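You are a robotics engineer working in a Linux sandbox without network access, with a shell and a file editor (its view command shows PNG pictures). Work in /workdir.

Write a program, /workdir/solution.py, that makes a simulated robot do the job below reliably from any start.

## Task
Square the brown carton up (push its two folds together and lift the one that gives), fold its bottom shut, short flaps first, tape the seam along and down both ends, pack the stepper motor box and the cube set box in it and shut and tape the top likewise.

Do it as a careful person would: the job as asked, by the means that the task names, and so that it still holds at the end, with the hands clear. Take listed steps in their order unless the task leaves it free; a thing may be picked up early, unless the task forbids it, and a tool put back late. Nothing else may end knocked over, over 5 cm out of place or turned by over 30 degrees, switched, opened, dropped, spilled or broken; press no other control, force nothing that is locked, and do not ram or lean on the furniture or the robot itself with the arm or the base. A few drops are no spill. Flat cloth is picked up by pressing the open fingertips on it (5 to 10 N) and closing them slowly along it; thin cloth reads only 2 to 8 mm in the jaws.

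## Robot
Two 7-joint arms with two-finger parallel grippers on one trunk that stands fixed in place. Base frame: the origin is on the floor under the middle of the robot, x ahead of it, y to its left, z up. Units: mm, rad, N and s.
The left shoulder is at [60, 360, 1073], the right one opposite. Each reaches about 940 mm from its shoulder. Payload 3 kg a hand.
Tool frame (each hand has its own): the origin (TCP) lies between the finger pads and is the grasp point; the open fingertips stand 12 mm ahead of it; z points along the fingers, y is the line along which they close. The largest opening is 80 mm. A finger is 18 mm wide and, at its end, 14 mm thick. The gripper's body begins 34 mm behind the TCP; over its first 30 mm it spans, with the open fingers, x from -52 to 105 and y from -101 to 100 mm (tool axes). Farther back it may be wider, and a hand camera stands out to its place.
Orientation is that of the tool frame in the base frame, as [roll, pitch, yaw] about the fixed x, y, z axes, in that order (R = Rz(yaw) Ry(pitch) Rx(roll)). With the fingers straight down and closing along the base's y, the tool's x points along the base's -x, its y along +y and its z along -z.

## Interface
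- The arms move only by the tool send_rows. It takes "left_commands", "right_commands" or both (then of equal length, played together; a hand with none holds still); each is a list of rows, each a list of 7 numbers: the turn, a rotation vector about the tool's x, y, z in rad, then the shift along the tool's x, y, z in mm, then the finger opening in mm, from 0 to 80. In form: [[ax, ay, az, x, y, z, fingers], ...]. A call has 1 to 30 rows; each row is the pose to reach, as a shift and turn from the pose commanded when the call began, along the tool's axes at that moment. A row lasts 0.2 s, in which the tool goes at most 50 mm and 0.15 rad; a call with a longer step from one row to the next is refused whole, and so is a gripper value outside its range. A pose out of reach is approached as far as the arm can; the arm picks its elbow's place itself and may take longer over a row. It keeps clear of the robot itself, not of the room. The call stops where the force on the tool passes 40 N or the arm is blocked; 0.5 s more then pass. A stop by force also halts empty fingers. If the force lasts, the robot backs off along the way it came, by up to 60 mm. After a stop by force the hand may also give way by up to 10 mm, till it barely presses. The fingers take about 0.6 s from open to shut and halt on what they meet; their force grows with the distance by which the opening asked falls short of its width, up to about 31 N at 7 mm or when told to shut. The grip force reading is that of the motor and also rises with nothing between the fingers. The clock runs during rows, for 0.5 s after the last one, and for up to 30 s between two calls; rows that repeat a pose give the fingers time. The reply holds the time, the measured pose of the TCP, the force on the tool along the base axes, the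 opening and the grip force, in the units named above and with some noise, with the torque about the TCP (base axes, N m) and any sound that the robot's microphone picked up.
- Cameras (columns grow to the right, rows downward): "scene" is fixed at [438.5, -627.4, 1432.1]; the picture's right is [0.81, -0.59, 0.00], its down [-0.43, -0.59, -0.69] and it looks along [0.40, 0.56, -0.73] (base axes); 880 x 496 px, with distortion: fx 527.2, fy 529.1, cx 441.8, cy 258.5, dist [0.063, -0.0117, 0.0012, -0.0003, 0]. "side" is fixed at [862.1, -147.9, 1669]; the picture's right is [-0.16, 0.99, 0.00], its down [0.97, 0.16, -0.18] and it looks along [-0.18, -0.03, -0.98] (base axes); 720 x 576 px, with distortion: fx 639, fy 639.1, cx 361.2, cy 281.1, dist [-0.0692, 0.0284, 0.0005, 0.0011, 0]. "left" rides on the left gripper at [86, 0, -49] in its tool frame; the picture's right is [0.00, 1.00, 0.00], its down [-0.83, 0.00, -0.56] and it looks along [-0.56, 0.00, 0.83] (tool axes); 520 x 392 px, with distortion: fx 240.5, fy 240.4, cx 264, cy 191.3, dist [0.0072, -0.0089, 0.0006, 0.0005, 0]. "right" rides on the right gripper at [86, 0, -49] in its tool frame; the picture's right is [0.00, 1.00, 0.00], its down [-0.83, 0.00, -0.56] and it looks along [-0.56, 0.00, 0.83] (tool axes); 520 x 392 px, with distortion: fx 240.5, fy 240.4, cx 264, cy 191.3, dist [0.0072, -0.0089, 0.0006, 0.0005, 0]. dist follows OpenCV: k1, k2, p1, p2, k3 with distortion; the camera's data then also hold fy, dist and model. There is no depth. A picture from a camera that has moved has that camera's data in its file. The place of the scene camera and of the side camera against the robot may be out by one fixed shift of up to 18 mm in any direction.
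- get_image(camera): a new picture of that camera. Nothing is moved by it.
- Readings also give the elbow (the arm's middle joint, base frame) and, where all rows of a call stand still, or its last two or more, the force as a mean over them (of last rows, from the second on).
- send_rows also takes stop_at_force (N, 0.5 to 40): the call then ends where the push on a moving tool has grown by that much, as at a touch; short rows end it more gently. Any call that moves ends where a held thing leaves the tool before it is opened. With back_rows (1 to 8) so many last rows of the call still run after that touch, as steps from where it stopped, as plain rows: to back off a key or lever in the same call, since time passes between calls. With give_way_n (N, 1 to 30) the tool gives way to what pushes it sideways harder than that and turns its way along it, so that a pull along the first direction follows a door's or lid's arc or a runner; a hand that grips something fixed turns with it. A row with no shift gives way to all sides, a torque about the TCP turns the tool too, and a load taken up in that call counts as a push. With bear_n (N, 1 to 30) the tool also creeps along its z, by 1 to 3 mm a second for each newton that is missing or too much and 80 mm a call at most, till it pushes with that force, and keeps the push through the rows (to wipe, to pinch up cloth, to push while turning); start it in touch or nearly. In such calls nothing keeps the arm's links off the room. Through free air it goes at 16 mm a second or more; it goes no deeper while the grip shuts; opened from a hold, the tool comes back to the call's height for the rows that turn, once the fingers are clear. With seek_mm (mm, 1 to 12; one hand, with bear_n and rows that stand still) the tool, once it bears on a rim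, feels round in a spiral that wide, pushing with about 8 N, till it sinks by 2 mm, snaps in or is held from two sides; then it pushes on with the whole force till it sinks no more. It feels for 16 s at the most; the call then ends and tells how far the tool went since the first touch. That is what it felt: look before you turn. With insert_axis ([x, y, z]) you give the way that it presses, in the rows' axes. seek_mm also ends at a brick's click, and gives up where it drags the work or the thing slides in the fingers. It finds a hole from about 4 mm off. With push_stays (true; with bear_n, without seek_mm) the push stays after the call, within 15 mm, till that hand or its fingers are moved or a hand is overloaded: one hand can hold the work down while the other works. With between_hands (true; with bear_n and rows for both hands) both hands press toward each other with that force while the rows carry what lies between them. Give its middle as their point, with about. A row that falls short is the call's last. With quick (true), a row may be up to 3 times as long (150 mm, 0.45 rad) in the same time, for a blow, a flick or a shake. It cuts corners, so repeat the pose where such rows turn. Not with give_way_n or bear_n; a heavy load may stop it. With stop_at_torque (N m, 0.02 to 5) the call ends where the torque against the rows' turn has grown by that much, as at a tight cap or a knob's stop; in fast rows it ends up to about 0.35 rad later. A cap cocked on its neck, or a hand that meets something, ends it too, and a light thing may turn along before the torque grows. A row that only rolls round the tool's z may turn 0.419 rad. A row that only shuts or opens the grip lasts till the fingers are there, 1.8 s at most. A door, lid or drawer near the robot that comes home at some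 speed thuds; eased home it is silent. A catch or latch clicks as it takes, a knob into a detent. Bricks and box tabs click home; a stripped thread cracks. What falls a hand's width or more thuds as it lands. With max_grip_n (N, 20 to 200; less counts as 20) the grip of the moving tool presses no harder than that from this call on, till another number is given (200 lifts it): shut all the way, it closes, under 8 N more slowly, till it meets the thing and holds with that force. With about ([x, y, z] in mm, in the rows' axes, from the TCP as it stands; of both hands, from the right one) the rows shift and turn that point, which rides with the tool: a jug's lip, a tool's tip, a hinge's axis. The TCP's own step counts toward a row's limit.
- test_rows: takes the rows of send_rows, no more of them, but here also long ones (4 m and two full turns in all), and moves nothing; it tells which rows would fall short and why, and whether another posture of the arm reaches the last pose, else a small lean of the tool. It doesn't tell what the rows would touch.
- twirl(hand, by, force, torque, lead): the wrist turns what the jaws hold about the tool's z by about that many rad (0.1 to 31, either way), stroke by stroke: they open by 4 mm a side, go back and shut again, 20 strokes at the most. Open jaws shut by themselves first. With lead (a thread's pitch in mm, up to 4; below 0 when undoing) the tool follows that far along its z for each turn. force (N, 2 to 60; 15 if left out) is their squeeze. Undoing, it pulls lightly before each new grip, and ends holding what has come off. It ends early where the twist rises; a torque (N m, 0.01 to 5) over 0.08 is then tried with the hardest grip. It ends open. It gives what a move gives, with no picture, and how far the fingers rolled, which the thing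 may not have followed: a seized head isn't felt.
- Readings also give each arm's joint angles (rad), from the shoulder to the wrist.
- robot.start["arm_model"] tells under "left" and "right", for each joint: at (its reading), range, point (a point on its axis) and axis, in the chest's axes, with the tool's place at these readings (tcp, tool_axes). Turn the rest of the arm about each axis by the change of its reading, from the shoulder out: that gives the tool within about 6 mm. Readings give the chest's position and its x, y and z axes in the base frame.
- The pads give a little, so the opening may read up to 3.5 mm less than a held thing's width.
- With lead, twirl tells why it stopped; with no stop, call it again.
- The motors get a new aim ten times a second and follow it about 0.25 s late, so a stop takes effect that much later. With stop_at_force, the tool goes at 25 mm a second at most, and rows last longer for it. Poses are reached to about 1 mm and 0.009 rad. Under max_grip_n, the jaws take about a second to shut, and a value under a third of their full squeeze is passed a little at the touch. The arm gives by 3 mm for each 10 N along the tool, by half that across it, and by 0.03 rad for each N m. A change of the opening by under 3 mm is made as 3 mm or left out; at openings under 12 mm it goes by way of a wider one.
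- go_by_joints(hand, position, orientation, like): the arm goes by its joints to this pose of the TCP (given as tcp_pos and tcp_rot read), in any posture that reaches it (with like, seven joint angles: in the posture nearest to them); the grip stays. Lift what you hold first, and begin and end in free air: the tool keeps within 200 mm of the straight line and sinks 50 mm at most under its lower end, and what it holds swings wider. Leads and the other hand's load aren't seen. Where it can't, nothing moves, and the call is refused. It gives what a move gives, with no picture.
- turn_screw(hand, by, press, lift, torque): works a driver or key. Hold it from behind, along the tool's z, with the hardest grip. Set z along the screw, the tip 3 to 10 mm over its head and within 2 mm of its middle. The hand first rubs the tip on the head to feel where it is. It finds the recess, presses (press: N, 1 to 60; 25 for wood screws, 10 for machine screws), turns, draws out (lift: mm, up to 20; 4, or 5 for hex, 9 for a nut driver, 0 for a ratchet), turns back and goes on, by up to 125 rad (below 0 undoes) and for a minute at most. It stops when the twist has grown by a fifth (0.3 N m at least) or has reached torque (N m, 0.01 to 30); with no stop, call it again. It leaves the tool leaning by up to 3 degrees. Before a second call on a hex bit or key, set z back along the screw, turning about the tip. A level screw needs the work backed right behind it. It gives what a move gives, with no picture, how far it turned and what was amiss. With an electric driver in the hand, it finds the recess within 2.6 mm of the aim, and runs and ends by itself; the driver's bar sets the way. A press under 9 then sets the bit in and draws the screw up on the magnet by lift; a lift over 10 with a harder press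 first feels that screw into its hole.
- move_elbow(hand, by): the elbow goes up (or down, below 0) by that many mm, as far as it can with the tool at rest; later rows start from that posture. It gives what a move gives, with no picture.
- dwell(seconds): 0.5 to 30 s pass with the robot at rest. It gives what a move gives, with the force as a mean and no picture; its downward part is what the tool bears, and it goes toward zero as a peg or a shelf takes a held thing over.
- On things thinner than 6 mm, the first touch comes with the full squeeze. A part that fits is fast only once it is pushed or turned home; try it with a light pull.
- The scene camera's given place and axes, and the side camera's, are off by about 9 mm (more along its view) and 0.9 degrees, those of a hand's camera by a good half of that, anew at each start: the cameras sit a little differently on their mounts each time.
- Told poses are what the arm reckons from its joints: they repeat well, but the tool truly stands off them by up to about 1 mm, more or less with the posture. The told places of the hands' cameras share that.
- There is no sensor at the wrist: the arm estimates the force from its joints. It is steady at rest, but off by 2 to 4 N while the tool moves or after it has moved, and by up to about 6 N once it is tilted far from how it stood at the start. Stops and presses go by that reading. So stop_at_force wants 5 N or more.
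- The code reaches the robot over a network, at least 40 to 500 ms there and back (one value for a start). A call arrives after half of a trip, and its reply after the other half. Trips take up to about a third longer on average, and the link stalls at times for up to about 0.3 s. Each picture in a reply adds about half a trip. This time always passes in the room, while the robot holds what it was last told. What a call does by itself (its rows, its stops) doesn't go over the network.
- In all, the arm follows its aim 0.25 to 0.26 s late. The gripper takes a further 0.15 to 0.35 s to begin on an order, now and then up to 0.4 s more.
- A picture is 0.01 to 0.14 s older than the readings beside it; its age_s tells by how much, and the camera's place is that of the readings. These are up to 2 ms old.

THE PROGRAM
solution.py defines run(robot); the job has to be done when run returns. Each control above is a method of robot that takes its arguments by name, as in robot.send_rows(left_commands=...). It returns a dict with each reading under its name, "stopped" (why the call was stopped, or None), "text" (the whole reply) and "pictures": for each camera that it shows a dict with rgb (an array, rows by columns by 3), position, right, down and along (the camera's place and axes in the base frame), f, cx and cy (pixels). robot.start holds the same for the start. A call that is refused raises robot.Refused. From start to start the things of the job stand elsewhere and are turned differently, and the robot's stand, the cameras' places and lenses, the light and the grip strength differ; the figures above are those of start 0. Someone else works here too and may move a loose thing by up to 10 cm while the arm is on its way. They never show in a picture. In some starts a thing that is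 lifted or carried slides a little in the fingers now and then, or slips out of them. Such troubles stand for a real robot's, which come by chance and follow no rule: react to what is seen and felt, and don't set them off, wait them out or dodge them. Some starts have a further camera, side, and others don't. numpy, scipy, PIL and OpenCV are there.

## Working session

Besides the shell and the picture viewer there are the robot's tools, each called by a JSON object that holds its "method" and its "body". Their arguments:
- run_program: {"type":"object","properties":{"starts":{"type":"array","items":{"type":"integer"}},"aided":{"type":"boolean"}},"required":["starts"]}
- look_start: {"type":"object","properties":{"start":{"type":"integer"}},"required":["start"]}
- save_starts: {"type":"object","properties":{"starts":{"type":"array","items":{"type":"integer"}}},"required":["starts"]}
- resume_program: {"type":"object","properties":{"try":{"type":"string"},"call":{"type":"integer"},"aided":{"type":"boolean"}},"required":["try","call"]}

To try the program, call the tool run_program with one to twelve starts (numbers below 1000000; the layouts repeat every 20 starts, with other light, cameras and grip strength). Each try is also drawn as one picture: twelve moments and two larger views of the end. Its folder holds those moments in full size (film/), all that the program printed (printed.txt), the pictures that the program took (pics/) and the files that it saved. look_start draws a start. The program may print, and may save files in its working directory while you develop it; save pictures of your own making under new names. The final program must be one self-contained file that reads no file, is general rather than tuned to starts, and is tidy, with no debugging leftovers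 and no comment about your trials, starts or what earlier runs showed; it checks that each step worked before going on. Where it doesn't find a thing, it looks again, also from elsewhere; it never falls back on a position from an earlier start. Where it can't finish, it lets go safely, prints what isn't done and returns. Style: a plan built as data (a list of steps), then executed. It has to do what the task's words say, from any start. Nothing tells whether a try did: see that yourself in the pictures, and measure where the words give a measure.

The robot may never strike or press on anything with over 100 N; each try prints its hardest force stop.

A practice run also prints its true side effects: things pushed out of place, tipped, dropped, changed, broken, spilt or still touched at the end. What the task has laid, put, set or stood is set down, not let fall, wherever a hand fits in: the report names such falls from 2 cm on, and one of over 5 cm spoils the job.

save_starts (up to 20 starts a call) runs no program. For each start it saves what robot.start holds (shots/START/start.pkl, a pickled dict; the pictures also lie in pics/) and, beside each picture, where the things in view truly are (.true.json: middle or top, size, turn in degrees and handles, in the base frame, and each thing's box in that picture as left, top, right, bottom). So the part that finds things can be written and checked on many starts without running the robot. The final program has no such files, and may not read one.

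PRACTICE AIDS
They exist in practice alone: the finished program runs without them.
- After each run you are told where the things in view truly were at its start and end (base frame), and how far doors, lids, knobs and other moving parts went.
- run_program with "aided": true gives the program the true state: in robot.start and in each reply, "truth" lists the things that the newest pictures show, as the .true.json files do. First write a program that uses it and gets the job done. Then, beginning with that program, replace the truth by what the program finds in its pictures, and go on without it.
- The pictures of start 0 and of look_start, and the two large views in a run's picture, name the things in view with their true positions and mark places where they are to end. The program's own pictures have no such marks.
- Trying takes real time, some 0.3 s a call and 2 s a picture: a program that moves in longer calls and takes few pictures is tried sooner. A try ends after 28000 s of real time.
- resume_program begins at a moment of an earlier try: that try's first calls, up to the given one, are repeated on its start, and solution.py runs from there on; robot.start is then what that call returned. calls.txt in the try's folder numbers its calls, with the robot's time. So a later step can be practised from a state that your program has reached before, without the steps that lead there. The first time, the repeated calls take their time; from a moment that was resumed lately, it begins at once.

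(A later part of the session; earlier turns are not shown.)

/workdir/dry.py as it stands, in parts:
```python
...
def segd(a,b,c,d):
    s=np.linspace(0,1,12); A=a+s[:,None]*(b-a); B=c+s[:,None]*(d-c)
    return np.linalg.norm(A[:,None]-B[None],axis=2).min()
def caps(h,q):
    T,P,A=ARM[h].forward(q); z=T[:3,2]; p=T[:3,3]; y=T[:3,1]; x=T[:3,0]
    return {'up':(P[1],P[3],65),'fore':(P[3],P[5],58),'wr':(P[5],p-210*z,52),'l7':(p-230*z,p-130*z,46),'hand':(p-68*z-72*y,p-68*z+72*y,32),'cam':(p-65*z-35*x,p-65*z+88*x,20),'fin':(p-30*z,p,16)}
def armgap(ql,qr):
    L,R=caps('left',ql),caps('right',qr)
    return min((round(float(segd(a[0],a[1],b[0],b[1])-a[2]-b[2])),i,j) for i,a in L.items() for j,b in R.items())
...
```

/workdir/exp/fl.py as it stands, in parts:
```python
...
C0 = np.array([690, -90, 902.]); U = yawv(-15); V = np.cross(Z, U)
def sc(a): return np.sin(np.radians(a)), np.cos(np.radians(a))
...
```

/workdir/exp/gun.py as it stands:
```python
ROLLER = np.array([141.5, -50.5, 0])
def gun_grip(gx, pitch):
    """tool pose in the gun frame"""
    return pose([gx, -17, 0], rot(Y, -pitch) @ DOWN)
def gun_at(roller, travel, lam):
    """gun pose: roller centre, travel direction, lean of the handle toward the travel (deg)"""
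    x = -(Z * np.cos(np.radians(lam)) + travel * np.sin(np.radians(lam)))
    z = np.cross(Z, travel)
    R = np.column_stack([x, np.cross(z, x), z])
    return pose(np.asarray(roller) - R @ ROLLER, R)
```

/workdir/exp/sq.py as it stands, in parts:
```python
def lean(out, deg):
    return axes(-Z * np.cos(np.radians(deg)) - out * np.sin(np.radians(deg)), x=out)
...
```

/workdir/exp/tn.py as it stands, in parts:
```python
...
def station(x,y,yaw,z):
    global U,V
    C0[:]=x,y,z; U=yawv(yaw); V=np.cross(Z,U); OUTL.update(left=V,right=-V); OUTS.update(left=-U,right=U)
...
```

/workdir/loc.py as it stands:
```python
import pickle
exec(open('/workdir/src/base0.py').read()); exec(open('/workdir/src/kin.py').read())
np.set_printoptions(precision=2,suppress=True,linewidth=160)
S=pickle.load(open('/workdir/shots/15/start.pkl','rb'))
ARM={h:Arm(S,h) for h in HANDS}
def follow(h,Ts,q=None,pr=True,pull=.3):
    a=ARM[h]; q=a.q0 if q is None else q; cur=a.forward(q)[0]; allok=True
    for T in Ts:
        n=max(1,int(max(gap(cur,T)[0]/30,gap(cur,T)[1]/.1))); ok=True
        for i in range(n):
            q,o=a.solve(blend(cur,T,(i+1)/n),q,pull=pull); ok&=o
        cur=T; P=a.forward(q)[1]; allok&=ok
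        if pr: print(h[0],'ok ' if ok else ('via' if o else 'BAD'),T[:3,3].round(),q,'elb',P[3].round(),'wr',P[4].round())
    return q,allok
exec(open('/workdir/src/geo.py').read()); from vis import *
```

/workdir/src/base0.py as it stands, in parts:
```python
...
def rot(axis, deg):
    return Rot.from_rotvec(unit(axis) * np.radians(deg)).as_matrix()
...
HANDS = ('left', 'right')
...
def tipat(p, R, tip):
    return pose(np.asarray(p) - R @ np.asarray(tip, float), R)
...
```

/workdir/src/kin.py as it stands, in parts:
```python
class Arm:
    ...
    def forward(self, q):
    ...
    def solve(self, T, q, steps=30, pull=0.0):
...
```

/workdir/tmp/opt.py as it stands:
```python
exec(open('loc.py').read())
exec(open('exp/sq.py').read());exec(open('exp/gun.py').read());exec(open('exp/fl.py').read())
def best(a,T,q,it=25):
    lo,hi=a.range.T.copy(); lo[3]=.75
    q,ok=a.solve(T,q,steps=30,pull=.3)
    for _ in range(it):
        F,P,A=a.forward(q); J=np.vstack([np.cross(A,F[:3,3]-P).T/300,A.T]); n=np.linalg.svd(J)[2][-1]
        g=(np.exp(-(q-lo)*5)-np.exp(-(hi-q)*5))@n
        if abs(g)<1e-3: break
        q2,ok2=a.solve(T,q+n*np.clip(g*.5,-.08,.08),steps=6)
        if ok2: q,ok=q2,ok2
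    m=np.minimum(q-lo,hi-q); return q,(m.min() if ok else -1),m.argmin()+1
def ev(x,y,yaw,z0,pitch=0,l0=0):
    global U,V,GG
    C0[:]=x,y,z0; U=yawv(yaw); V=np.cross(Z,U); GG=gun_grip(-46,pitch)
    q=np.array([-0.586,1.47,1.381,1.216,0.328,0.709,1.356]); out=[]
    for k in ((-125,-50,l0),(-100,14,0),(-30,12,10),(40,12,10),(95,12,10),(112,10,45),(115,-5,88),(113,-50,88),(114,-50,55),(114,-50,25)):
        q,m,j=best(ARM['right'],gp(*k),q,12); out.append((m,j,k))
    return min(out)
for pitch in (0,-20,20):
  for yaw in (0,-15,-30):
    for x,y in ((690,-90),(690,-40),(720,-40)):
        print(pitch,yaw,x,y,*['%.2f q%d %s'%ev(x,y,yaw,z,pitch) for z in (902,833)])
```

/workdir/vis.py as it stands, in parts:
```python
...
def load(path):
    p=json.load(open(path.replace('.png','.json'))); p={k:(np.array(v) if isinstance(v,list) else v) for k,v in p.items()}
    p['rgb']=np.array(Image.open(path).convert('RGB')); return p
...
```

```bash
cd /workdir; for f in exp/e12.py exp/e13.py exp/e16.py exp/e17.py exp/e19.py exp/e20.py exp/e21.py exp/e22.py exp/e24.py; do echo "#### $f"; cat $f; done
```

```text
#### exp/e12.py
def run(robot):
    b = Bot(robot); b.grip={'left':0,'right':0}
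    hp={'left':np.array([790,0,898.]),'right':np.array([586,3,898.])}; out={'left':X,'right':-X}
    def P(h,a,r):
        o=out[h]; s,c=np.sin(np.radians(a)),np.cos(np.radians(a))
        return tipat(hp[h]+r*(-o*s+Z*c)+1.6*(o*c+Z*s), axes(-Z,x=o), [-9 if a<=90 else 9,0,12])
    def go(*ks,**kw):
        b.move(**{h:[P(h,*k) for k in ks] for h in HANDS},hold=3,**kw); print(ks[-1],FF(b),flaps(b))
    b.move(left=[shift(b.cmd['left'],[60,100,30]),pose([830,100,1060],axes(-Z,x=X+.01*Y)),up(P('left',-10,55),70)],right=[shift(b.cmd['right'],[-60,-100,30]),pose([560,-100,1060],DOWN),up(P('right',-10,55),70)]); go((-10,55),step=20)
    print(b.q('left'),b.q('right'))
    go((20,55),(45,50),(70,45),(90,36),step=10); go((60,50),(25,55),step=10)
    go((60,50),(90,36),(105,22),(120,28),(135,34),step=8,stop_at_force=20); go((105,22),(90,36),(50,50),step=10)
    go((90,36),(105,22),(135,30),(150,36),step=8,stop_at_force=20); go((165,40),step=3,stop_at_force=15)
    b.move(**{h:up(b.cmd[h],130) for h in HANDS},step=15); print(b.n,flaps(b))
#### exp/e13.py
N0=17
def run(robot):
    b = Bot(robot); b.grip['right']=0
    T=b.cmd['right']; g=-U
    F = pose(C0 + (231.5 - 18 - 162) * Z - 71 * V + 12 * g, axes(-Z, x=g))
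    b.move(right=[up(T, 30), up(blend(T, F, .5), 90), up(F, 30)], step=30)
    b.move(right=F, step=10); b.jaws(right=40); b.move(right=up(F, 50)); print(flaps(b,'scene','right'))
    b.move(**{h:splay(h,-6,55,50) for h in HANDS},grips={'left':50,'right':50})
    two(b,splay,(-6,55),(20,55),(45,55),(60,55),step=10); b.dwell(30); two(b,splay,(30,55),(10,55),step=10)
    two(b,splay,(30,55),(60,55),step=10); b.dwell(60); two(b,splay,(30,55),(10,55),(10,55,50),step=10)
    way={'left':[C0+110*V-60*U+105*Z,C0+60*V-120*U+100*Z],'right':[C0-110*V+60*U+105*Z,C0-60*V+110*U+85*Z]}
    b.move(**{h:[pose(way[h][0],axes(-Z,x=2*OUTL[h]+OUTS[h])),pose(way[h][1],axes(-Z,x=OUTL[h]+2*OUTS[h])),short(h,-10,55,28)] for h in HANDS},grips={'left':0,'right':0})
    two(b,short,(-10,55),step=15)
    two(b,short,(20,55),(45,50),(70,45),(90,36),step=8); two(b,short,(60,50),(25,55),step=10)
    two(b,short,(60,50),(90,36),(105,22),(120,28),(135,34),step=8); two(b,short,(105,22),(90,36),(50,50),step=10)
    two(b,short,(90,36),(105,22),(135,30),step=8); two(b,short,(150,36),(165,40),step=3,stop_at_force=12)
    b.move(**{h:up(b.cmd[h],80) for h in HANDS},step=15); print(b.n,flaps(b))
#### exp/e16.py
N0=48
def arc(h,a,r):
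    s,c=sc(a); return long(h,71.6-r*s+1.6*c,r*c+1.6*s)
def run(robot):
    try: go(robot)
    except SystemExit: pass
def go(robot):
    b = Bot(robot); b.grip={'left':0,'right':0}; C0[:2]=693,-91
    two(b,short,(150,31),(168,32),step=3); b.dwell(25); print(FF(b),flaps(b))
    b.move(**{h:[short(h,130,28),short(h,90,30),short(h,90,30,80)] for h in HANDS},step=15); print(b.n,flaps(b))
    way={'left':[C0+50*V-100*U+100*Z,C0+120*V-50*U+100*Z],'right':[C0-50*V+100*U+95*Z,C0-120*V+50*U+100*Z]}
    b.move(**{h:[pose(way[h][0],axes(-Z,x=OUTL[h]+2*OUTS[h])),pose(way[h][1],axes(-Z,x=2*OUTL[h]+OUTS[h])),long(h,135,80),long(h,125,35)] for h in HANDS},grips={'left':50,'right':50})
    two(b,long,(95,48),(73,58),step=8); two(b,arc,(20,56),(40,52),step=4); two(b,arc,(70,44),(94,40),step=6)
    b.move(**{h:[arc(h,60,44),long(h,80,50),long(h,110,100)] for h in HANDS},step=15); print(b.n,flaps(b,'scene','side'))
    t=b.truth; C0[:2]=((np.array(t['brown carton']['centre'])+t['brown carton back wall']['centre'])/2)[:2]; print(C0)
    G = pose([850, -500, 769], rot(Z, 8))
    b.move(left=[pose(C0+60*V-80*U+100*Z,lean(unit(V-U),25)),hold(-75,75)],right=[pose(C0-250*V+120*Z,DOWN),up(G@GG,150)],grips={'left':40,'right':50})
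    b.move(left=hold(-75,10),right=up(G@GG,40),step=8,hold=2); print(b.n,FF(b),flaps(b))
    b.move(left=hold(-75,-3),right=G@GG,step=4,hold=3); print(b.n,FF(b),flaps(b))
    b.jaws(right=0,n=5)
    b.move(right=[up(G@GG,30),up(G@GG,100),pose([680,-460,1000],DOWN)],step=25)
    b.move(right=[shift(gp(-60,60,0),-200*V),gp(-135,20,0),gp(-135,-60,0)],step=30,hold=3); gs(b,'ready','scene','right'); print(b.q('right'))
    for s in (-118,-114,-110,-106): b.move(right=gp(s,-60,0),step=4,hold=3); gs(b,f's{s}')
    for z in (-50,-30,-6): b.move(right=gp(-108,z,0),step=4,hold=3); gs(b,f'z{z}','scene')
    b.move(right=[gp(-106,4,0),gp(-98,10,0),gp(-85,10,0)],step=4,hold=3); gs(b,'corner','scene','left','right')
    b.move(right=gp(-40,10,0),step=5,hold=3); gs(b,'top','scene')
    b.move(right=gp(10,10,0),step=5,hold=3); gs(b,'top','scene','left','right','side')
#### exp/e17.py
N0=54
def run(robot):
    try: go(robot)
    except SystemExit: pass
def go(robot):
    b = Bot(robot); b.grip={'left':0,'right':0}; C0[:2]=702,-93.5
    way={'left':[C0+50*V-100*U+100*Z,C0+120*V-50*U+100*Z],'right':[C0-50*V+90*U+95*Z,C0-120*V+50*U+100*Z]}
    b.move(**{h:[pose(way[h][0],axes(-Z,x=OUTL[h]+2*OUTS[h])),pose(way[h][1],axes(-Z,x=2*OUTL[h]+OUTS[h])),long(h,135,80,15),long(h,135,35,15)] for h in HANDS},grips={'left':50,'right':50})
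    two(b,fold,(-50,),(-35,),(-25,),(-15,),(0,),step=8); two(b,fold,(20,),(40,),(60,),(80,),(95,),step=6); b.dwell(15)
    b.move(**{h:[fold(h,60),long(h,80,50),long(h,110,100)] for h in HANDS},step=15); print(b.n,flaps(b,'scene','side'))
    t=b.truth; C0[:2]=((np.array(t['brown carton']['centre'])+t['brown carton back wall']['centre'])/2)[:2]; print(C0)
    if t['brown carton back bottom flap']['now']<40: return
    G = pose([850, -500, 769], rot(Z, 8))
    b.move(left=[pose(C0+60*V-80*U+100*Z,lean(unit(V-U),25)),hold(-75,75)],right=[pose(C0-250*V+120*Z,DOWN),up(G@GG,150)],grips={'left':40,'right':50})
    b.move(left=hold(-75,10),right=up(G@GG,40),step=8,hold=2); print(b.n,FF(b),flaps(b))
    b.move(left=hold(-75,-3),right=G@GG,step=4,hold=3); print(b.n,FF(b),flaps(b))
    b.jaws(right=0,n=5)
    b.move(right=[up(G@GG,30),up(G@GG,100),pose([680,-460,1000],DOWN)],step=25)
    b.move(right=[shift(gp(-60,60,0),-200*V),gp(-135,20,0),gp(-135,-60,0)],step=30,hold=3); gs(b,'ready','scene','right'); print(b.q('right'))
    for s in (-118,-114,-110,-106): b.move(right=gp(s,-60,0),step=4,hold=3); gs(b,f's{s}')
    for z in (-50,-30,-6): b.move(right=gp(-108,z,0),step=4,hold=3); gs(b,f'z{z}','scene')
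    b.move(right=[gp(-106,4,0),gp(-98,10,0),gp(-85,10,0)],step=4,hold=3); gs(b,'corner','scene','left','right')
    b.move(right=gp(-40,10,0),step=5,hold=3); gs(b,'top','scene')
    b.move(right=gp(10,10,0),step=5,hold=3); gs(b,'top','scene','left','right','side')
#### exp/e19.py
N0=74
def run(robot):
    try: go(robot)
    except SystemExit: pass
def snd(b): return ' '.join(l.replace('heard: ','') for l in b.last['text'].split('\n') if 'hear' in l)
def go(robot):
    b = Bot(robot); b.grip={'left':40,'right':0}; C0[:2]=703.5,-95
    b.cmd['left']=hold(-75,-3)
    def m(*ks,step=4,q=False):
        b.move(right=[gp(*k) for k in ks],step=step,hold=2); r=b.last
        Gc = b.at('right') @ inv(GG); p = (Gc @ [*ROLLER, 1])[:3] - C0
        if not q or snd(b): print(b.n,*np.round(ks[-1],1),'|%.1f %.1f'%(-p@U,p[2]),'tq%.2f Fz%.1f o%.1f'%(np.array(r['right_wrist_torque'])@V,r['right_contact_force'][2],r['right_opening']),snd(b))
        if r['right_opening']>23.5: raise SystemExit
        return snd(b)
    got=None
    for s in (-111,-110,-109,-108,-106):
        m((-126,-50,0),q=True); m((s,-50,0),q=True)
        for z in (-45,-40,-35,-30,-25):
            if m((s,z,0),q=z!=-25): got=s
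        if got: break
    if not got: return
    s=got
    for z in (-20,-15,-10,-5): m((s,z,0))
    b.pic('scene')
    m((s,0,0)); m((s,4,0)); m((s+1,8,0)); m((s+2,11,0)); m((s+4,13,0)); m((s+7,14.5,0))
    b.pic('scene')
    m((-96,14.5,0)); m((-92,14.5,0))
    for z in (13.5,12.5,11.5,10.5): 
        if m((-91,z,0)): break
    for s in (-85,-80,-75,-70,-65,-60,-55,-50,-45,-40): m((s,z,0))
    b.state('scene')
#### exp/e20.py
N0=136
def run(robot):
    try: go(robot)
    except SystemExit: pass
def snd(b): return ' '.join(l.replace('heard: ','') for l in b.last['text'].split('\n') if 'hear' in l)
def go(robot):
    b = Bot(robot); b.grip={'left':40,'right':0}; C0[:2]=703.5,-94
    b.cmd['left']=hold(-75,-3)
    def m(*ks,step=4,q=False):
        b.move(right=[gp(*k) for k in ks],step=step,turn=.06,hold=2); r=b.last
        Gc = b.at('right') @ inv(GG); p = (Gc @ [*ROLLER, 1])[:3] - C0
        if not q or snd(b): print(b.n,*np.round(ks[-1],1),'|%.1f %.1f'%(-p@U,p[2]),'tq%.2f Fs%.1f Fz%.1f o%.1f'%(np.array(r['right_wrist_torque'])@V,-b.force('right')@U,r['right_contact_force'][2],r['right_opening']),snd(b))
        if r['right_opening']>23.5: raise SystemExit
        return snd(b)
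    m((-40,11.5,0)); m((-25,11.5,0)); m((-10,11.5,0))
    b.move(left=[hold(-75,8),hold(-85,40,10)],step=10); print(flaps(b))
    b.move(left=[side(-60,60,100,40),side(0,30,70,40),side(0,8,58,40)],step=25)
    b.move(left=side(0,-1,58,40),step=3,hold=3); print(b.n,FF(b),flaps(b))
    for s,l in ((5,10),(20,20),(35,30),(50,40),(65,50),(80,60),(92,60)): m((s,11.5,l))
    print(flaps(b,'scene'),b.q('right'))
    for k in ((98,12,60),(104,10,70),(109,6,80),(112,0,90),(113,-8,90),(113,-20,90),(113,-35,90),(113,-50,90)): m(k)
    b.pic('scene');b.pic('right'); print(b.q('right'))
    for l in (70,55,45,35,25):
        if 'snap' in m((114,-50,l)): break
    b.pic('scene')
    for s in (120,130,145,160): m((s,-50,l))
    b.move(left=side(0,60,90,40)); print(flaps(b,'scene','left','side'))
#### exp/e21.py
N0=175
def run(robot):
    try: go(robot)
    except SystemExit: pass
def go(robot):
    b = Bot(robot); b.grip={'left':40,'right':0}; C0[:2]=703.5,-94
    G = pose([850, -500, 769], rot(Z, 8))
    b.move(left=side(0,120,200,40),right=[gp(150,40,25),shift(gp(60,60,0),-200*V),pose([680,-460,1000],DOWN),up(G@GG,100),up(G@GG,15)],step=30)
    b.move(right=up(G@GG,.5),step=3,hold=3); print(FF(b)); b.jaws(right=50); b.move(right=up(G@GG,120)); b.state('right'); print(b.truth.get('red tape gun'))
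    p0=np.array([706.5,-93,858.6]); p1=np.array([695,-45,843.2])
    b.move(**{h:up(clamp(h,p0,-12,(-55,-35),130),60) for h in HANDS})
    tumble(b,p0,-12,p1,-4,[(u,w) for u in (-103.2,103.2) for w in (45,-118.6)],(-55,-35))
    p1=p1-25*yawv(-4)
    b.move(**{h:clamp(h,p1,-4,(-15,0),110) for h in HANDS})
    tumble(b,p1,-4,np.array([685,-40,740+70.]),-15,[(u,w) for u in (70,-93.6) for w in (103.2,-103.2)],(-60,-52))
    b.move(**{h:up(clamp(h,[685,-40,810],-15,(10,20),110),120) for h in HANDS}); print(flaps(b,'scene','side'),b.q('left'),b.q('right'))
#### exp/e22.py
N0=214
def run(robot):
    try: go(robot)
    except SystemExit: pass
def thing(b,n,cam='scene'):
    b.pic(cam); t=b.truth[n]; return np.array(t['centre'],float),t['yaw'],t['tilt']
def go(robot):
    b = Bot(robot); b.grip={'left':28,'right':28}; station(686,-40.5,-15.5,833.6)
    b.grip['left']=14; T=pose([806,171,765],axes(-Z,x=yawv(57))); T2=pose([810,190,765.5],axes(-Z,x=Y))
    b.move(left=[up(T,50)],grips={'left':78},hold=4); b.move(left=T,step=10); b.jaws(left=0); b.move(left=[up(T,40),up(T2,40),up(T2,5)],step=20); b.move(left=T2,step=3); b.jaws(left=78); b.move(left=up(T2,220))
    b.move(**{h:splay(h,-6,55,50) for h in HANDS},grips={'left':50,'right':50})
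    two(b,splay,(-6,55),(20,55),(45,55),(72,55),step=10); two(b,splay,(30,55),(10,55),(10,55,60),step=10)
    b.move(right=pose([600,-330,1050],DOWN))
    c,yaw,_=thing(b,'cube set box'); e=yawv(yaw); e=e if e[1]<0 else -e
    T=tipat(c-26*e+3*Z,lean(-e,18),[0,0,12])
    b.move(left=[pose([780,220,980],T[:3,:3]),up(T,60)],grips={'left':78}); b.pic('left'); b.move(left=T,step=10); b.jaws(left=0,n=5); b.move(left=up(T,40),step=15,hold=3); print('cube',FF(b),b.last['left_opening'])
    D=lambda u,z,s=-1:pose(C0+u*U+(z-C0[2])*Z,axes(-Z,x=s*U))
    b.move(left=[up(T,220),D(17,990),D(17,900)],hold=3); print(FF(b),thing(b,'cube set box'))
    for z in (860,830,815,806): b.move(left=D(17,z),step=6,hold=3); print(z,FF(b),flaps(b))
    b.pic('left'); print(thing(b,'cube set box','left'))
    b.jaws(left=75); b.move(left=[D(17,860),D(17,990)],step=15); print(flaps(b),thing(b,'cube set box','left'))
    c,yaw,_=thing(b,'stepper motor box'); e=yawv(yaw); e=e if e[1]>0 else -e
    T=pose(c+5*e+24*Z,axes(-Z,x=e))
    b.move(left=[up(T,200),up(T,50)],grips={'left':75}); b.move(left=T,step=10,hold=3); print(FF(b)); b.jaws(left=0,n=5); b.move(left=up(T,40),step=15,hold=3); print('stepper',FF(b),b.last['left_opening'])
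    b.move(left=[up(T,200),D(-38,990,1),D(-38,880,1)],hold=3)
    for z in (830,810,803): b.move(left=D(-38,z,1),step=6,hold=3); print(z,FF(b),flaps(b))
    b.jaws(left=70); b.move(left=[D(-38,860,1),D(-38,990,1)],step=15); print(flaps(b),thing(b,'stepper motor box','left'),b.q('left'))
    b.move(left=[pose(C0+40*V-60*U+160*Z,axes(-Z,x=V)),short('left',-10,55,80)],right=[pose(C0-160*V+100*U+180*Z,axes(-Z,x=-V)),short('right',-10,55,80)],grips={'left':0,'right':0}); b.pic('side')
    two(b,short,(-10,55),step=15); two(b,short,(20,55),(45,50),(70,45),(90,40),(108,36),step=8)
    b.move(**{h:[short(h,80,40),short(h,50,45),short(h,50,45,70)] for h in HANDS},step=15); print(b.n,flaps(b))
    def mid(z,v=52): return tipat(C0+v*V+z*Z,axes(-Z,x=V),[0,0,12])
    b.move(left=[pose(C0+50*V-70*U+120*Z,axes(-Z,x=V-U)),mid(100),mid(70)],right=[pose(C0-70*V+90*U+115*Z,axes(-Z,x=U-V)),long('right',150,100,15),long('right',150,30,15)],grips={'left':80,'right':50})
    for z in (0,-20,-25,-29): b.move(left=mid(z),step=6,hold=3); print(b.n,z,FF(b),flaps(b))
    b.move(right=[fold('right',a) for a in (-60,-50,-35,-25,-15,0,20,40,60,80,95)],step=7,hold=3); print(b.n,FF(b),flaps(b))
    b.move(left=[mid(100),long('left',150,100,15),long('left',150,30,15)],grips={'left':50},step=20); print(b.n,FF(b),flaps(b))
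    b.move(left=[fold('left',a) for a in (-60,-50,-35,-25,-15,0,20,40,60,80,95)],step=7,hold=3); print(b.n,FF(b),flaps(b))
    b.move(**{h:[fold(h,60),long(h,80,50),long(h,110,100)] for h in HANDS},step=15); print(b.n,flaps(b,'scene','side'))
#### exp/e24.py
N0=204
def run(robot):
    try: go(robot)
    except SystemExit: pass
def thing(b,n,cam='scene'):
    b.pic(cam); t=b.truth[n]; return np.array(t['centre'],float),t['yaw'],t['tilt']
def go(robot):
    b = Bot(robot); b.grip={'left':50,'right':50}; station(685,-40,-15.5,833.6)
    b.move(**{h:splay(h,-6,55,60) for h in HANDS},grips={'left':50,'right':50})
    two(b,splay,(-6,55),(20,55),(45,55),(72,55),step=10); two(b,splay,(30,55),(10,55),(10,55,70),step=10)
    b.move(right=pose([600,-330,1050],DOWN))
    D=lambda u,z,s=-1:pose(C0+u*U+(z-C0[2])*Z,axes(-Z,x=s*U))
    for name,off,h,ln,u,s in (('stepper motor box',5,12,0,-38,1),):
      for k in range(3):
        try:
            c,yaw,_=thing(b,name); e=yawv(yaw); e=e if e[1]>0 else -e
            T=tipat(c+off*e+h*Z,lean(e,ln),[0,0,12])
            b.move(left=[pose([750,220,990],T[:3,:3]),up(T,60)],grips={'left':78}); b.move(left=T,step=10); b.jaws(left=0,n=5)
            b.move(left=[up(T,40),up(T,220),D(u,990,s),D(u,850,s)],hold=3)
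            for z in (810,798,789):
                b.move(left=D(u,z,s),step=6,hold=3); print(z,b.at('left')[2,3],FF(b),b.last['left_wrist_torque'],flaps(b)[-70:],thing(b,name)[0])
            b.jaws(left=70); b.move(left=[D(u,860,s),D(u,990,s)],step=15); print(thing(b,name,'left')); break
        except Slip: b.move(left=up(b.cmd['left'],990-b.cmd['left'][2,3]),grips={'left':78})
    b.move(left=[pose(C0+40*V-60*U+160*Z,axes(-Z,x=V)),short('left',-10,55,80)],right=[pose(C0-160*V+100*U+180*Z,axes(-Z,x=-V)),short('right',-10,55,80)],grips={'left':0,'right':0})
    two(b,short,(-10,55),step=15); print(b.q('left'),b.q('right'))
    for k in ((20,55),(45,50),(70,45),(90,40),(108,36)):
        two(b,short,k,step=8)
        if gap(b.at('right'),short('right',*k))[0]>10: print([np.round(b.at(h)[:3,3]-short(h,*k)[:3,3],1) for h in HANDS],b.q('left'),b.q('right')); b.pic('left'); b.pic('right'); b.pic('side'); return
    b.move(**{h:[short(h,80,40),short(h,50,45),short(h,50,45,70)] for h in HANDS},step=15); print(b.n,flaps(b))
    def mid(z,v=52): return tipat(C0+v*V+z*Z,axes(-Z,x=V),[0,0,12])
    b.move(left=[pose(C0+50*V-70*U+120*Z,axes(-Z,x=V-U)),mid(100),mid(70)],right=[pose(C0-70*V+90*U+115*Z,axes(-Z,x=U-V)),long('right',150,100,0),long('right',150,25,0)],grips={'left':80,'right':50})
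    for z in (0,-25,-32,-38): b.move(left=mid(z),step=6,hold=3); print(b.n,z,FF(b),flaps(b))
    b.move(right=[fold('right',a) for a in (-60,-50,-40,-32,-25,-15,0,20,40,60,80,95)],step=7,hold=3); print(b.n,FF(b),flaps(b))
    b.move(left=[mid(100),long('left',150,100,0),long('left',150,25,0)],grips={'left':50},step=20); print(b.n,FF(b),flaps(b))
    b.move(left=[fold('left',a) for a in (-60,-50,-40,-32,-25,-15,0,20,40,60,80,95)],step=7,hold=3); print(b.n,FF(b),flaps(b))
    b.move(**{h:[fold(h,60),long(h,80,50),long(h,110,100)] for h in HANDS},step=15); print(b.n,flaps(b,'scene','side'))
```

```bash
cd /workdir; ls runs/030_start15/pics | tail; python tmp/ov.py >/dev/null 2>&1; ls tmp | head -50; cat tmp/ov.py
```

```text
273_scene.json
273_scene.png
275_scene.json
275_scene.png
276_left.json
276_left.png
277_right.json
277_right.png
278_side.json
278_side.png
a.png
b.png
end.pkl
k1.py
lay.py
m.png
m0.png
m1.png
m2.png
m3.png
m4.png
o2.py
opt.py
ov.py
side.png
st.pkl
st14.pkl
v.py
z.png
z2.png
exec(open('loc.py').read())
import json
tiles=[]
for i in range(20):
    st=pickle.load(open(f'shots/{i}/start.pkl','rb')); 
    xs=np.arange(1250,350,-3.6); ys=np.arange(700,-800,-3.6); Yg,Xg=np.meshgrid(ys,xs); P=np.stack([Xg,Yg,np.full_like(Xg,740)],-1).reshape(-1,3)
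    out=np.zeros((*Xg.shape,3),np.uint8)
    for cam in ('scene','side'):
        p=st['pictures'][cam]; uv=project(p,P).reshape(*Xg.shape,2).astype('float32')
        im=cv2.remap(p['rgb'],uv[...,0],uv[...,1],cv2.INTER_LINEAR); m=(im.sum(2)>0); out[m]=im[m]
    for x in (600,800,1000): r=int((1250-x)/3.6); out[r,::4]=(255,0,0)
    for y in (400,200,0,-200,-400,-600): c=int((700-y)/3.6); out[::4,c]=(255,0,0) if y else (255,255,0)
    cv2.putText(out,str(i),(3,18),0,.6,(255,255,0),2); tiles.append(out)
from PIL import Image
Image.fromarray(np.vstack([np.hstack(tiles[r*4:r*4+4]) for r in range(5)])).save('tmp/m.png')
```

View /workdir/runs/030_start15/film.png

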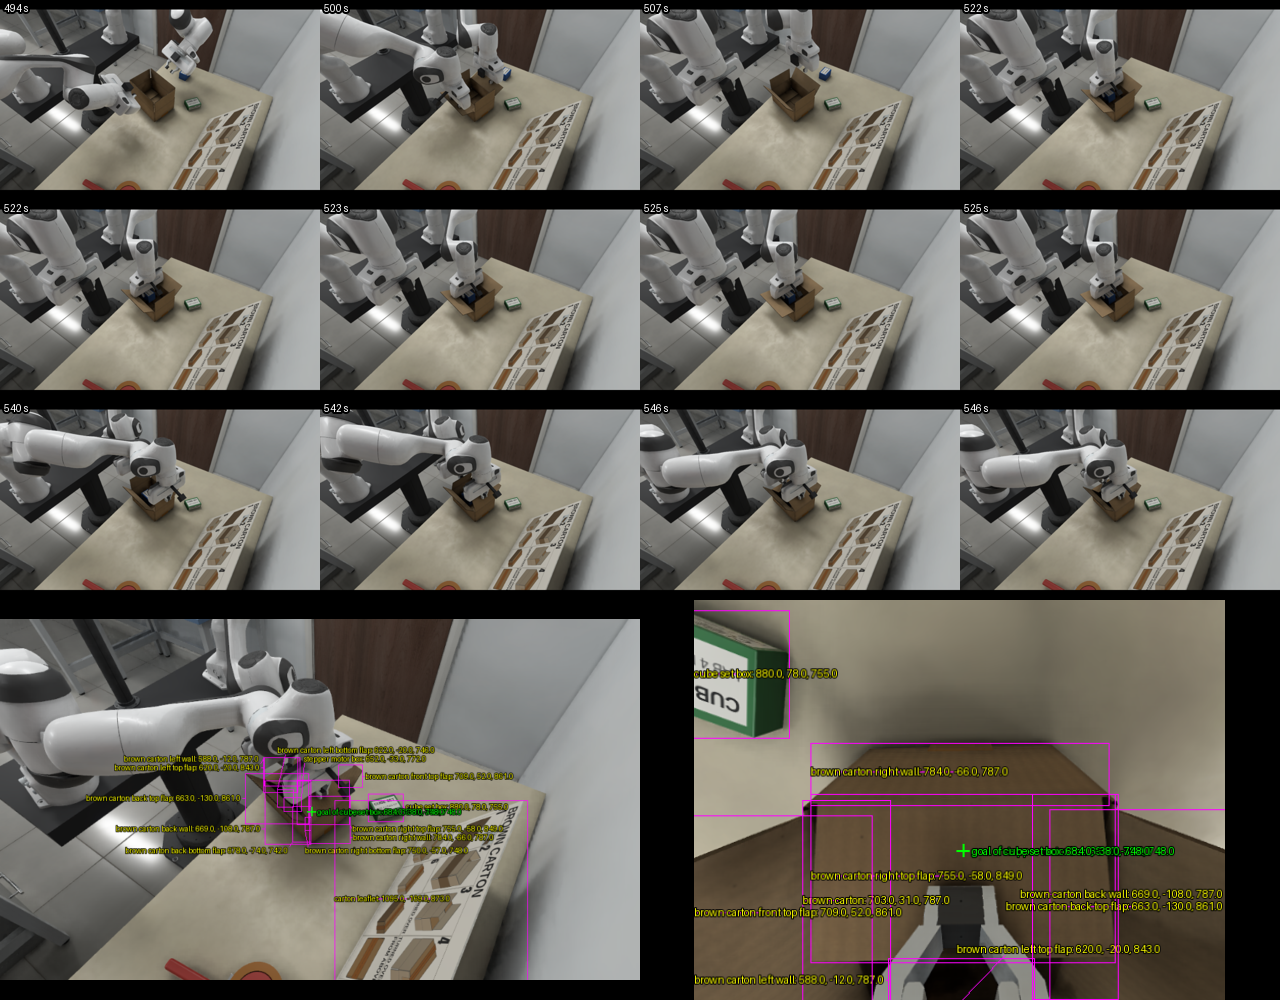

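View /workdir/tmp/m.png

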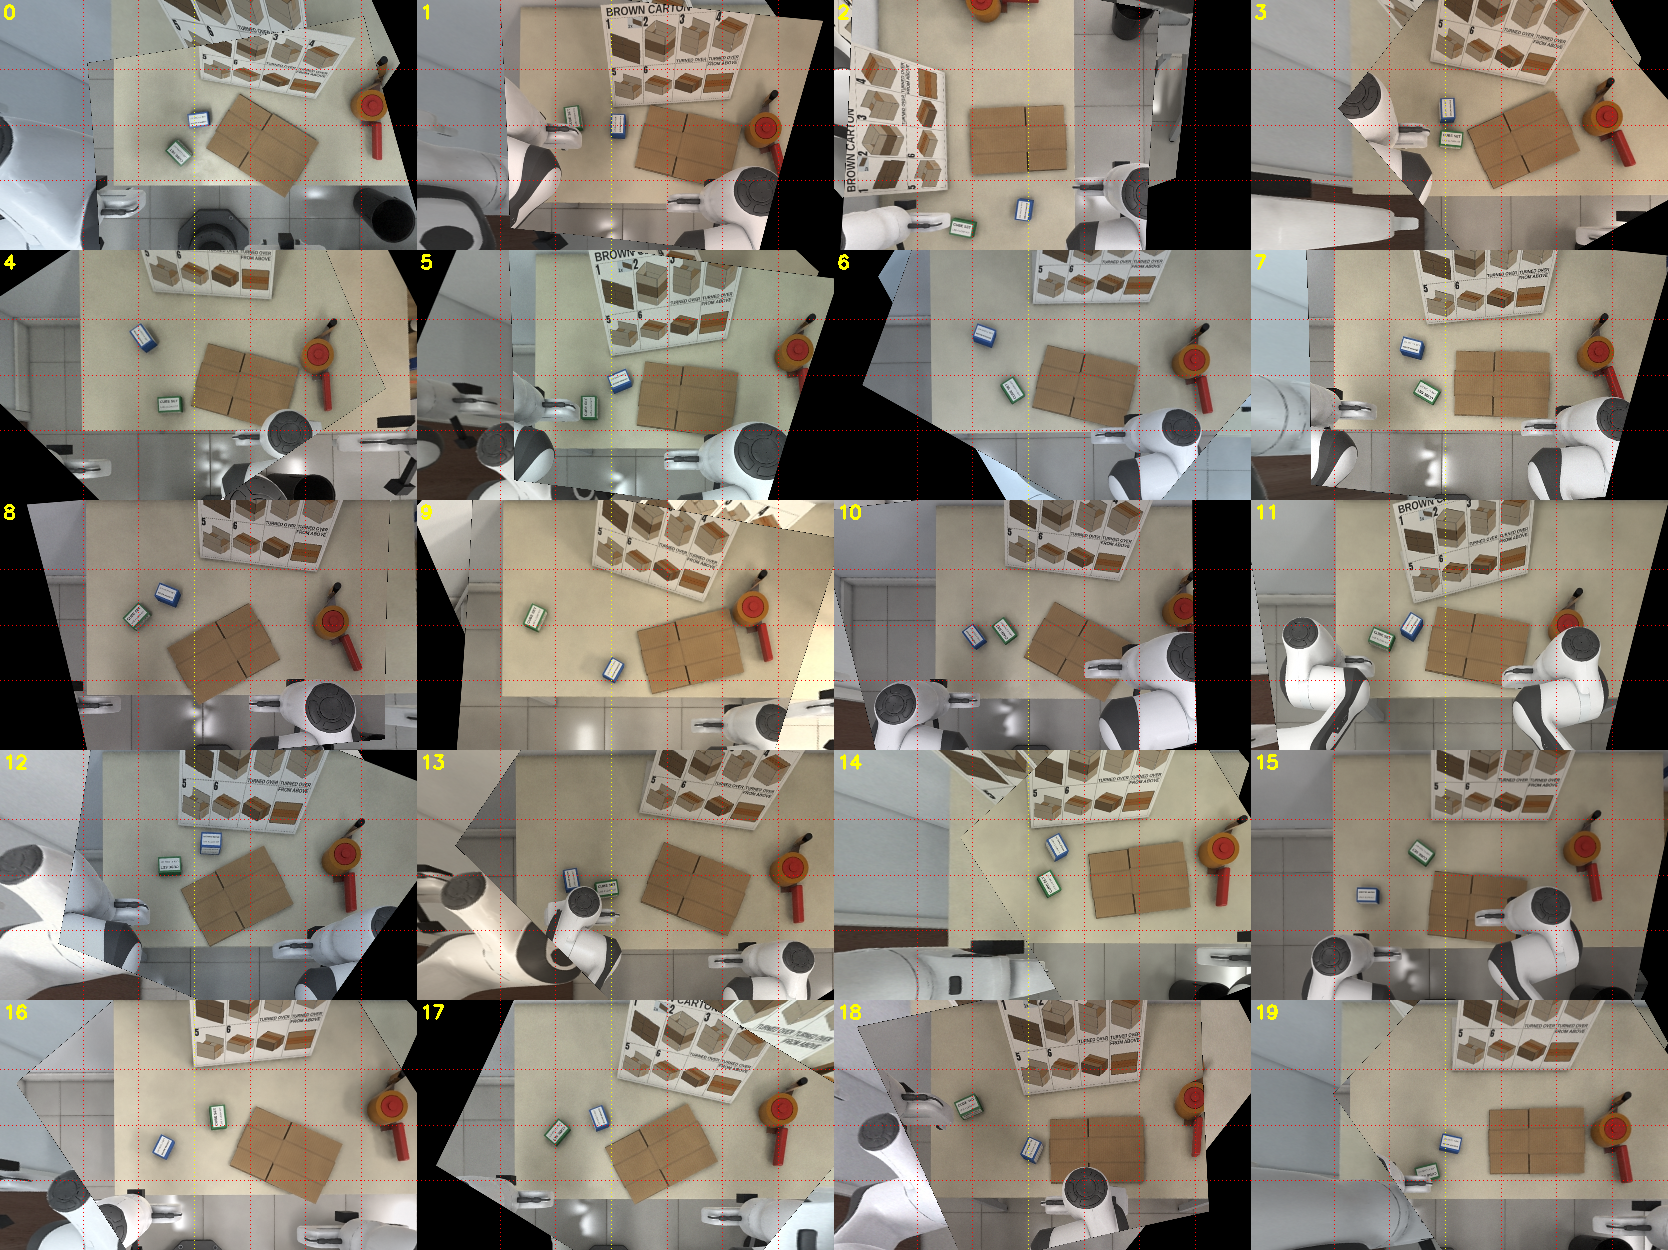

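```bash
cd /workdir; cat tmp/lay.py; python tmp/lay.py 2>&1 | head -60; python - <<'E'
import json,glob
f=sorted(glob.glob('shots/15/pics/*'));print(f)
print(open([x for x in f if 'true' in x][0]).read()[:3000])
E
```

```text
exec(open('loc.py').read())
import glob
ims=[]
for s in range(20):
    p=load(glob.glob(f'shots/{s}/pics/*_side.png')[0]); q=load(glob.glob(f'shots/{s}/pics/*_scene.png')[0])
    a=ortho(p,[0,0,740],-Y,X,(-450,700),(400,1150),3,grid=0); c=ortho(q,[0,0,740],-Y,X,(-450,700),(400,1150),3,grid=0)
    a=np.where((a.sum(2)==0)[...,None],c,a).copy()
    for x in (500,600,700,800): cv2.line(a,(0,int((1150-x)/3)),(12,int((1150-x)/3)),(255,0,0),1)
    cv2.line(a,(0,int((1150-600)/3)),(400,int((1150-600)/3)),(0,255,255),1); cv2.line(a,(150,0),(150,300),(0,255,255),1)
    for y in (360,-360): cv2.circle(a,(int((450-y)/3),int((1150-60)/3)),int(785/3),(255,0,255),1)
    cv2.putText(a,str(s),(5,20),0,.7,(255,0,0),2); ims.append(a)
save('tmp/m.png',ims,5)
['shots/15/pics/000_left.json', 'shots/15/pics/000_left.png', 'shots/15/pics/000_left.true.json', 'shots/15/pics/000_right.json', 'shots/15/pics/000_right.png', 'shots/15/pics/000_right.true.json', 'shots/15/pics/000_scene.json', 'shots/15/pics/000_scene.png', 'shots/15/pics/000_scene.true.json', 'shots/15/pics/000_side.json', 'shots/15/pics/000_side.png', 'shots/15/pics/000_side.true.json']
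{"time_s": 0.0, "things": [{"name": "brown carton", "centre": [693.0, -51.0, 742.0], "size": [200.0, 91.0, 4.0], "yaw": -97.0, "tilt": 0, "foot_top_z": [740.0, 743.0], "box": [44, 201, 159, 254]}, {"name": "stepper motor box", "centre": [727.0, 267.0, 765.0], "size": [70.0, 50.0, 50.0], "yaw": -92.0, "tilt": 0, "foot_top_z": [740.0, 790.0], "box": [270, 230, 321, 278]}, {"name": "brown carton inside", "top": [653.0, -46.0, 813.0], "size": [188.0, 128.0], "yaw": -97.0}, {"name": "cube set box", "centre": [880.0, 78.0, 755.0], "size": [80.0, 55.0, 30.0], "yaw": 52.0, "tilt": 0, "foot_top_z": [740.0, 770.0], "box": [165, 283, 217, 324]}, {"name": "brown carton back bottom flap", "centre": [595.0, -180.0, 751.0], "handles": [[564.0, -209.0, 751.0]], "moves": "turns", "axis": [-0.12, -0.99, 0.0], "pivot": [630.0, -184.0, 751.0], "now": 0.0, "shut_open": [90.0, 0.0], "box": [-8, 156, 45, 205]}, {"name": "brown carton back wall", "centre": [675.0, -190.0, 751.0], "moves": "turns", "axis": [-0.99, 0.12, 0.0], "pivot": [663.0, -289.0, 749.0], "now": 178.0, "shut_open": [90.0, 0.0], "box": [-8, 201, 69, 251]}, {"name": "brown carton right wall", "centre": [672.0, -220.0, 744.0], "moves": "turns", "axis": [-0.99, 0.12, 0.0], "pivot": [680.0, -150.0, 743.0], "now": 2.0, "shut_open": [90.0, 0.0]}, {"name": "brown carton back top flap", "centre": [756.0, -200.0, 751.0], "handles": [[783.0, -203.0, 751.0]], "moves": "turns", "axis": [0.12, 0.99, 0.0], "pivot": [721.0, -196.0, 751.0], "now": 0.0, "shut_open": [90.0, 0.0], "box": [-8, 244, 80, 278]}, {"name": "brown carton front bottom flap", "centre": [612.0, -41.0, 742.0], "handles": [[589.0, -6.0, 742.0]], "moves": "turns", "axis": [0.12, 0.99, 0.0], "pivot": [647.0, -46.0, 742.0], "now": 0.0, "shut_open": [90.0, 0.0], "box": [-8, 152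, 148, 210]}, {"name": "brown carton right top flap", "centre": [749.0, -229.0, 744.0], "handles": [[776.0, -233.0, 744.0]], "moves": "turns", "axis": [-0.12, -0.99, 0.03], "pivot": [713.0, -225.0, 744.0], "now": -0.0, "shut_open": [90.0, 0.0]}, {"name": "brown carton left bottom flap", "centre": [619.0, -12.0, 748.0], "handles": [[590.0, -31.0, 749.0]], "moves": "turns", "axis": [-0.12, -0.99, 0.03], "pivot": [655.0, -16.0, 748.0], "now": 0.0, "shut_open": [90.0, 0.0], "box": [28, 163, 147, 214]}, {"name": "brown carton left wall", "centre": [696.0, -21.0, 748.0], "moves": "turns", "axis": [-0.99, 0.12, 0.0], "pivot": [688.0, -91.0, 749.0], "now": 2.0, "shut_open": [90.0, 0.0], "box": [47, 207, 158, 254]}, {"name": "brown carton front top flap", "centre": [773.0, -61.0, 742.0], "handles": [[800.0, -65.0, 742.0]], "moves": "turns", "axis": [-0.12, -0.99, 0.0], "pivot": [738.0, -57.0, 742.0], "now": 0.0, "shut_open": [90.0, 0.0], "box": [67, 251, 162, 280]}, {"name": "brown carton left top flap", "centre": [773.0, -31.0, 748.0], "handles": [[800.0, -34.0, 748.0]], "moves": "turns", "axis": [0.12, 0.99, -0.03], "pivot": [738.0, -26.0, 748.0], "now": 0.0, "shut_open": [90.0, 0.0], "b
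```

```bash
cd /workdir; cat > tmp/t1.py <<'E'
import sys; sys.argv=['x']
src=open('dry.py').read().split("if __name__")[0]; exec(src)
for f in ('sq','gun','fl','tn'): exec(open(f'exp/{f}.py').read())
ql=np.array([ 0.319,0.595,0.267,1.929,-0.723,0.363,0.897]); qr=np.array([-0.318,1.386,1.344,1.285,-1.443,1.361,-1.923])
print(armgap(ql,qr))
L,R=caps('left',ql),caps('right',qr)
print(sorted((round(float(segd(a[0],a[1],b[0],b[1])-a[2]-b[2])),i,j) for i,a in L.items() for j,b in R.items())[:6])
for h,q in (('left',ql),('right',qr)): print(ARM[h].forward(q)[1].round())
station(685,-40,-15.5,833.6)
def short2(h,a,r,ln,tl,v=0):
    o=OUTS[h]; s,c=sc(a)
    R=rot(U,-tl)@lean(o,ln)
    return tipat(C0-4*Z+101.6*o+r*(-o*s+Z*c)+1.6*(o*c+Z*s)+v*V,R,[-9 if a<=90-ln else 9,0,12])
for ln,tl,v,tr in ((20,0,0,0),(30,0,0,0),(40,0,0,0),(20,15,0,0),(20,25,0,0),(20,15,15,0),(30,15,15,-10),(20,15,0,-15)):
    out=[]
    for k in ((20,55),(70,45),(90,40),(108,36)):
        a,ok=ARM['left'].solve(short2('left',*k,ln,tl,v),ql,pull=.3); b,ok2=ARM['right'].solve(short2('right',*k,-7,tr,-v),qr)
        out.append((armgap(a,b)[0],bool(ok),bool(ok2),round(a[5],2)))
    print(ln,tl,v,tr,out)
E
python tmp/t1.py
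```

```text
(48, 'cam', 'cam')
[(48, 'cam', 'cam'), (67, 'cam', 'l7'), (70, 'hand', 'cam'), (70, 'wr', 'fore'), (71, 'cam', 'hand'), (72, 'l7', 'fore')]
[[  60.  360. 1073.]
 [  60.  360. 1073.]
 [ 228.  304. 1335.]
 [ 284.  263. 1290.]
 [ 516.   78. 1033.]
 [ 516.   78. 1033.]
 [ 584.  -11.  952.]]
[[  60. -360. 1073.]
 [  60. -360. 1073.]
 [ 355. -457. 1131.]
 [ 383. -382. 1113.]
 [ 677. -124. 1071.]
 [ 677. -124. 1071.]
 [ 741.  -56.  969.]]
20 0 0 0 [(96, True, True, np.float64(0.38)), (47, True, True, np.float64(0.36)), (34, True, True, np.float64(0.37)), (28, True, True, np.float64(0.35))]
30 0 0 0 [(109, True, True, np.float64(0.17)), (46, True, True, np.float64(0.17)), (50, True, True, np.float64(0.14)), (43, True, True, np.float64(0.12))]
40 0 0 0 [(123, True, True, np.float64(0.12)), (61, True, True, np.float64(-0.17)), (65, True, True, np.float64(-0.21)), (58, True, True, np.float64(-0.25))]
20 15 0 0 [(97, True, True, np.float64(0.18)), (49, True, True, np.float64(0.17)), (37, True, True, np.float64(0.19)), (31, True, True, np.float64(0.16))]
20 25 0 0 [(100, True, True, np.float64(0.1)), (53, True, True, np.float64(0.09)), (42, True, True, np.float64(0.11)), (36, True, True, np.float64(0.08))]
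20 15 15 0 [(105, True, True, np.float64(0.18)), (60, True, True, np.float64(0.17)), (51, True, True, np.float64(0.18)), (45, True, True, np.float64(0.15))]
30 15 15 -10 [(122, True, True, np.float64(-0.09)), (66, True, True, np.float64(-0.06)), (69, True, True, np.float64(-0.09)), (62, True, True, np.float64(-0.13))]
20 15 0 -15 [(101, True, True, np.float64(0.18)), (56, True, True, np.float64(0.17)), (45, True, True, np.float64(0.19)), (39, True, True, np.float64(0.16))]
```

```bash
cd /workdir; cat > tmp/t2.py <<'E'
exec(open('loc.py').read())
import json,glob
for i in range(20):
    st=pickle.load(open(f'shots/{i}/start.pkl','rb')); th={}
    for f in glob.glob(f'shots/{i}/pics/*.true.json'):
        for t in json.load(open(f))['things']: th[t['name']]=t
    g=lambda n:(*[int(v) for v in th[n]['centre'][:2]],int(th[n].get('yaw',0))) if n in th else None
    print(i,*[np.round(st[h+'_tcp_pos']).astype(int) for h in HANDS],np.round(st['left_tcp_rot'],1),'C',g('brown carton'),'S',g('stepper motor box'),'B',g('cube set box'),'G',g('red tape gun'),'L',g('carton leaflet'),th['brown carton']['foot_top_z'][0],st['chest position'][2])
print(th['carton leaflet'], th.get('red tape gun'))
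print(hasattr(cv2,'SIFT_create'),cv2.__version__); print(st['pictures']['left'].keys())
E
python tmp/t2.py; python -W ignore tmp/opt.py | head -9
```

```text
0 [ 667  157 1058] [ 503 -267  982] [-3.1  0.   3.1] C (774, -180, -122) S (830, -15, 98) B (712, 58, 45) G None L None 740.0 1072.9
1 [ 659  155 1024] [ 509 -244 1049] [-3.1  0.   3.1] C (758, -189, -104) S (805, -9, 178) B (835, 150, 9) G None L None 740.0 1073.1
2 [507 252 993] [ 594 -263 1076] [ 3.1  0.  -3.1] C (746, -30, 93) S (495, 16, 171) B (430, 235, -102) G None L (772, 395, 1) 740.0 1072.9
3 [ 655  187 1053] [ 445 -330 1067] [-3.1  0.  -3.1] C (709, -204, -66) S (837, 6, -178) B (739, -8, -96) G None L None 740.0 1073.0
4 [ 484  202 1067] [ 550 -277 1026] [-3.1  0.   3.1] C (761, -119, -106) S (909, 163, 34) B (679, 76, -87) G (804, -451, 4) L None 740.0 1073.0
5 [ 590  157 1000] [ 473 -240 1062] [ 3.1  0.  -3.1] C (723, -180, -98) S (770, -10, 113) B (680, 98, 0) G None L None 740.0 1072.9
6 [480 701 973] [ 550 -230 1046] [3.1 0.  3.1] C (767, -137, -105) S (932, 153, 69) B (739, 56, 32) G None L None 740.0 1073.0
7 [616 251 988] [ 578 -310  999] [3.1 0.  3.1] C (757, -136, -91) S (874, 112, 76) B (721, 61, 60) G (827, -550, 20) L None 740.0 1072.9
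0 0 690 -90 0.08 q4 (-125, -50, 0) 0.05 q4 (-125, -50, 0)
0 0 690 -40 0.05 q4 (-125, -50, 0) -1.00 q4 (-125, -50, 0)
0 0 720 -40 -1.00 q4 (-125, -50, 0) -1.00 q4 (-125, -50, 0)
0 -15 690 -90 0.36 q4 (115, -5, 88) 0.45 q4 (115, -5, 88)
0 -15 690 -40 0.45 q4 (115, -5, 88) 0.47 q4 (-125, -50, 0)
0 -15 720 -40 0.31 q4 (-125, -50, 0) 0.25 q4 (-125, -50, 0)
0 -30 690 -90 0.20 q5 (115, -5, 88) 0.31 q5 (115, -5, 88)
0 -30 690 -40 0.13 q5 (115, -5, 88) 0.22 q5 (112, 10, 45)
0 -30 720 -40 0.16 q5 (115, -5, 88) 0.26 q5 (115, -5, 88)Traceback (most recent call last):
  File "/workdir/tmp/t2.py", line 8, in <module>
    print(i,*[np.round(st[h+'_tcp_pos']).astype(int) for h in HANDS],np.round(st['left_tcp_rot'],1),'C',g('brown carton'),'S',g('stepper motor box'),'B',g('cube set box'),'G',g('red tape gun'),'L',g('carton leaflet'),th['brown carton']['foot_top_z'][0],st['chest position'][2])
                                                                                                                                                                                                                         ~~^^^^^^^^^^^^^^^^
KeyError: 'brown carton'
```

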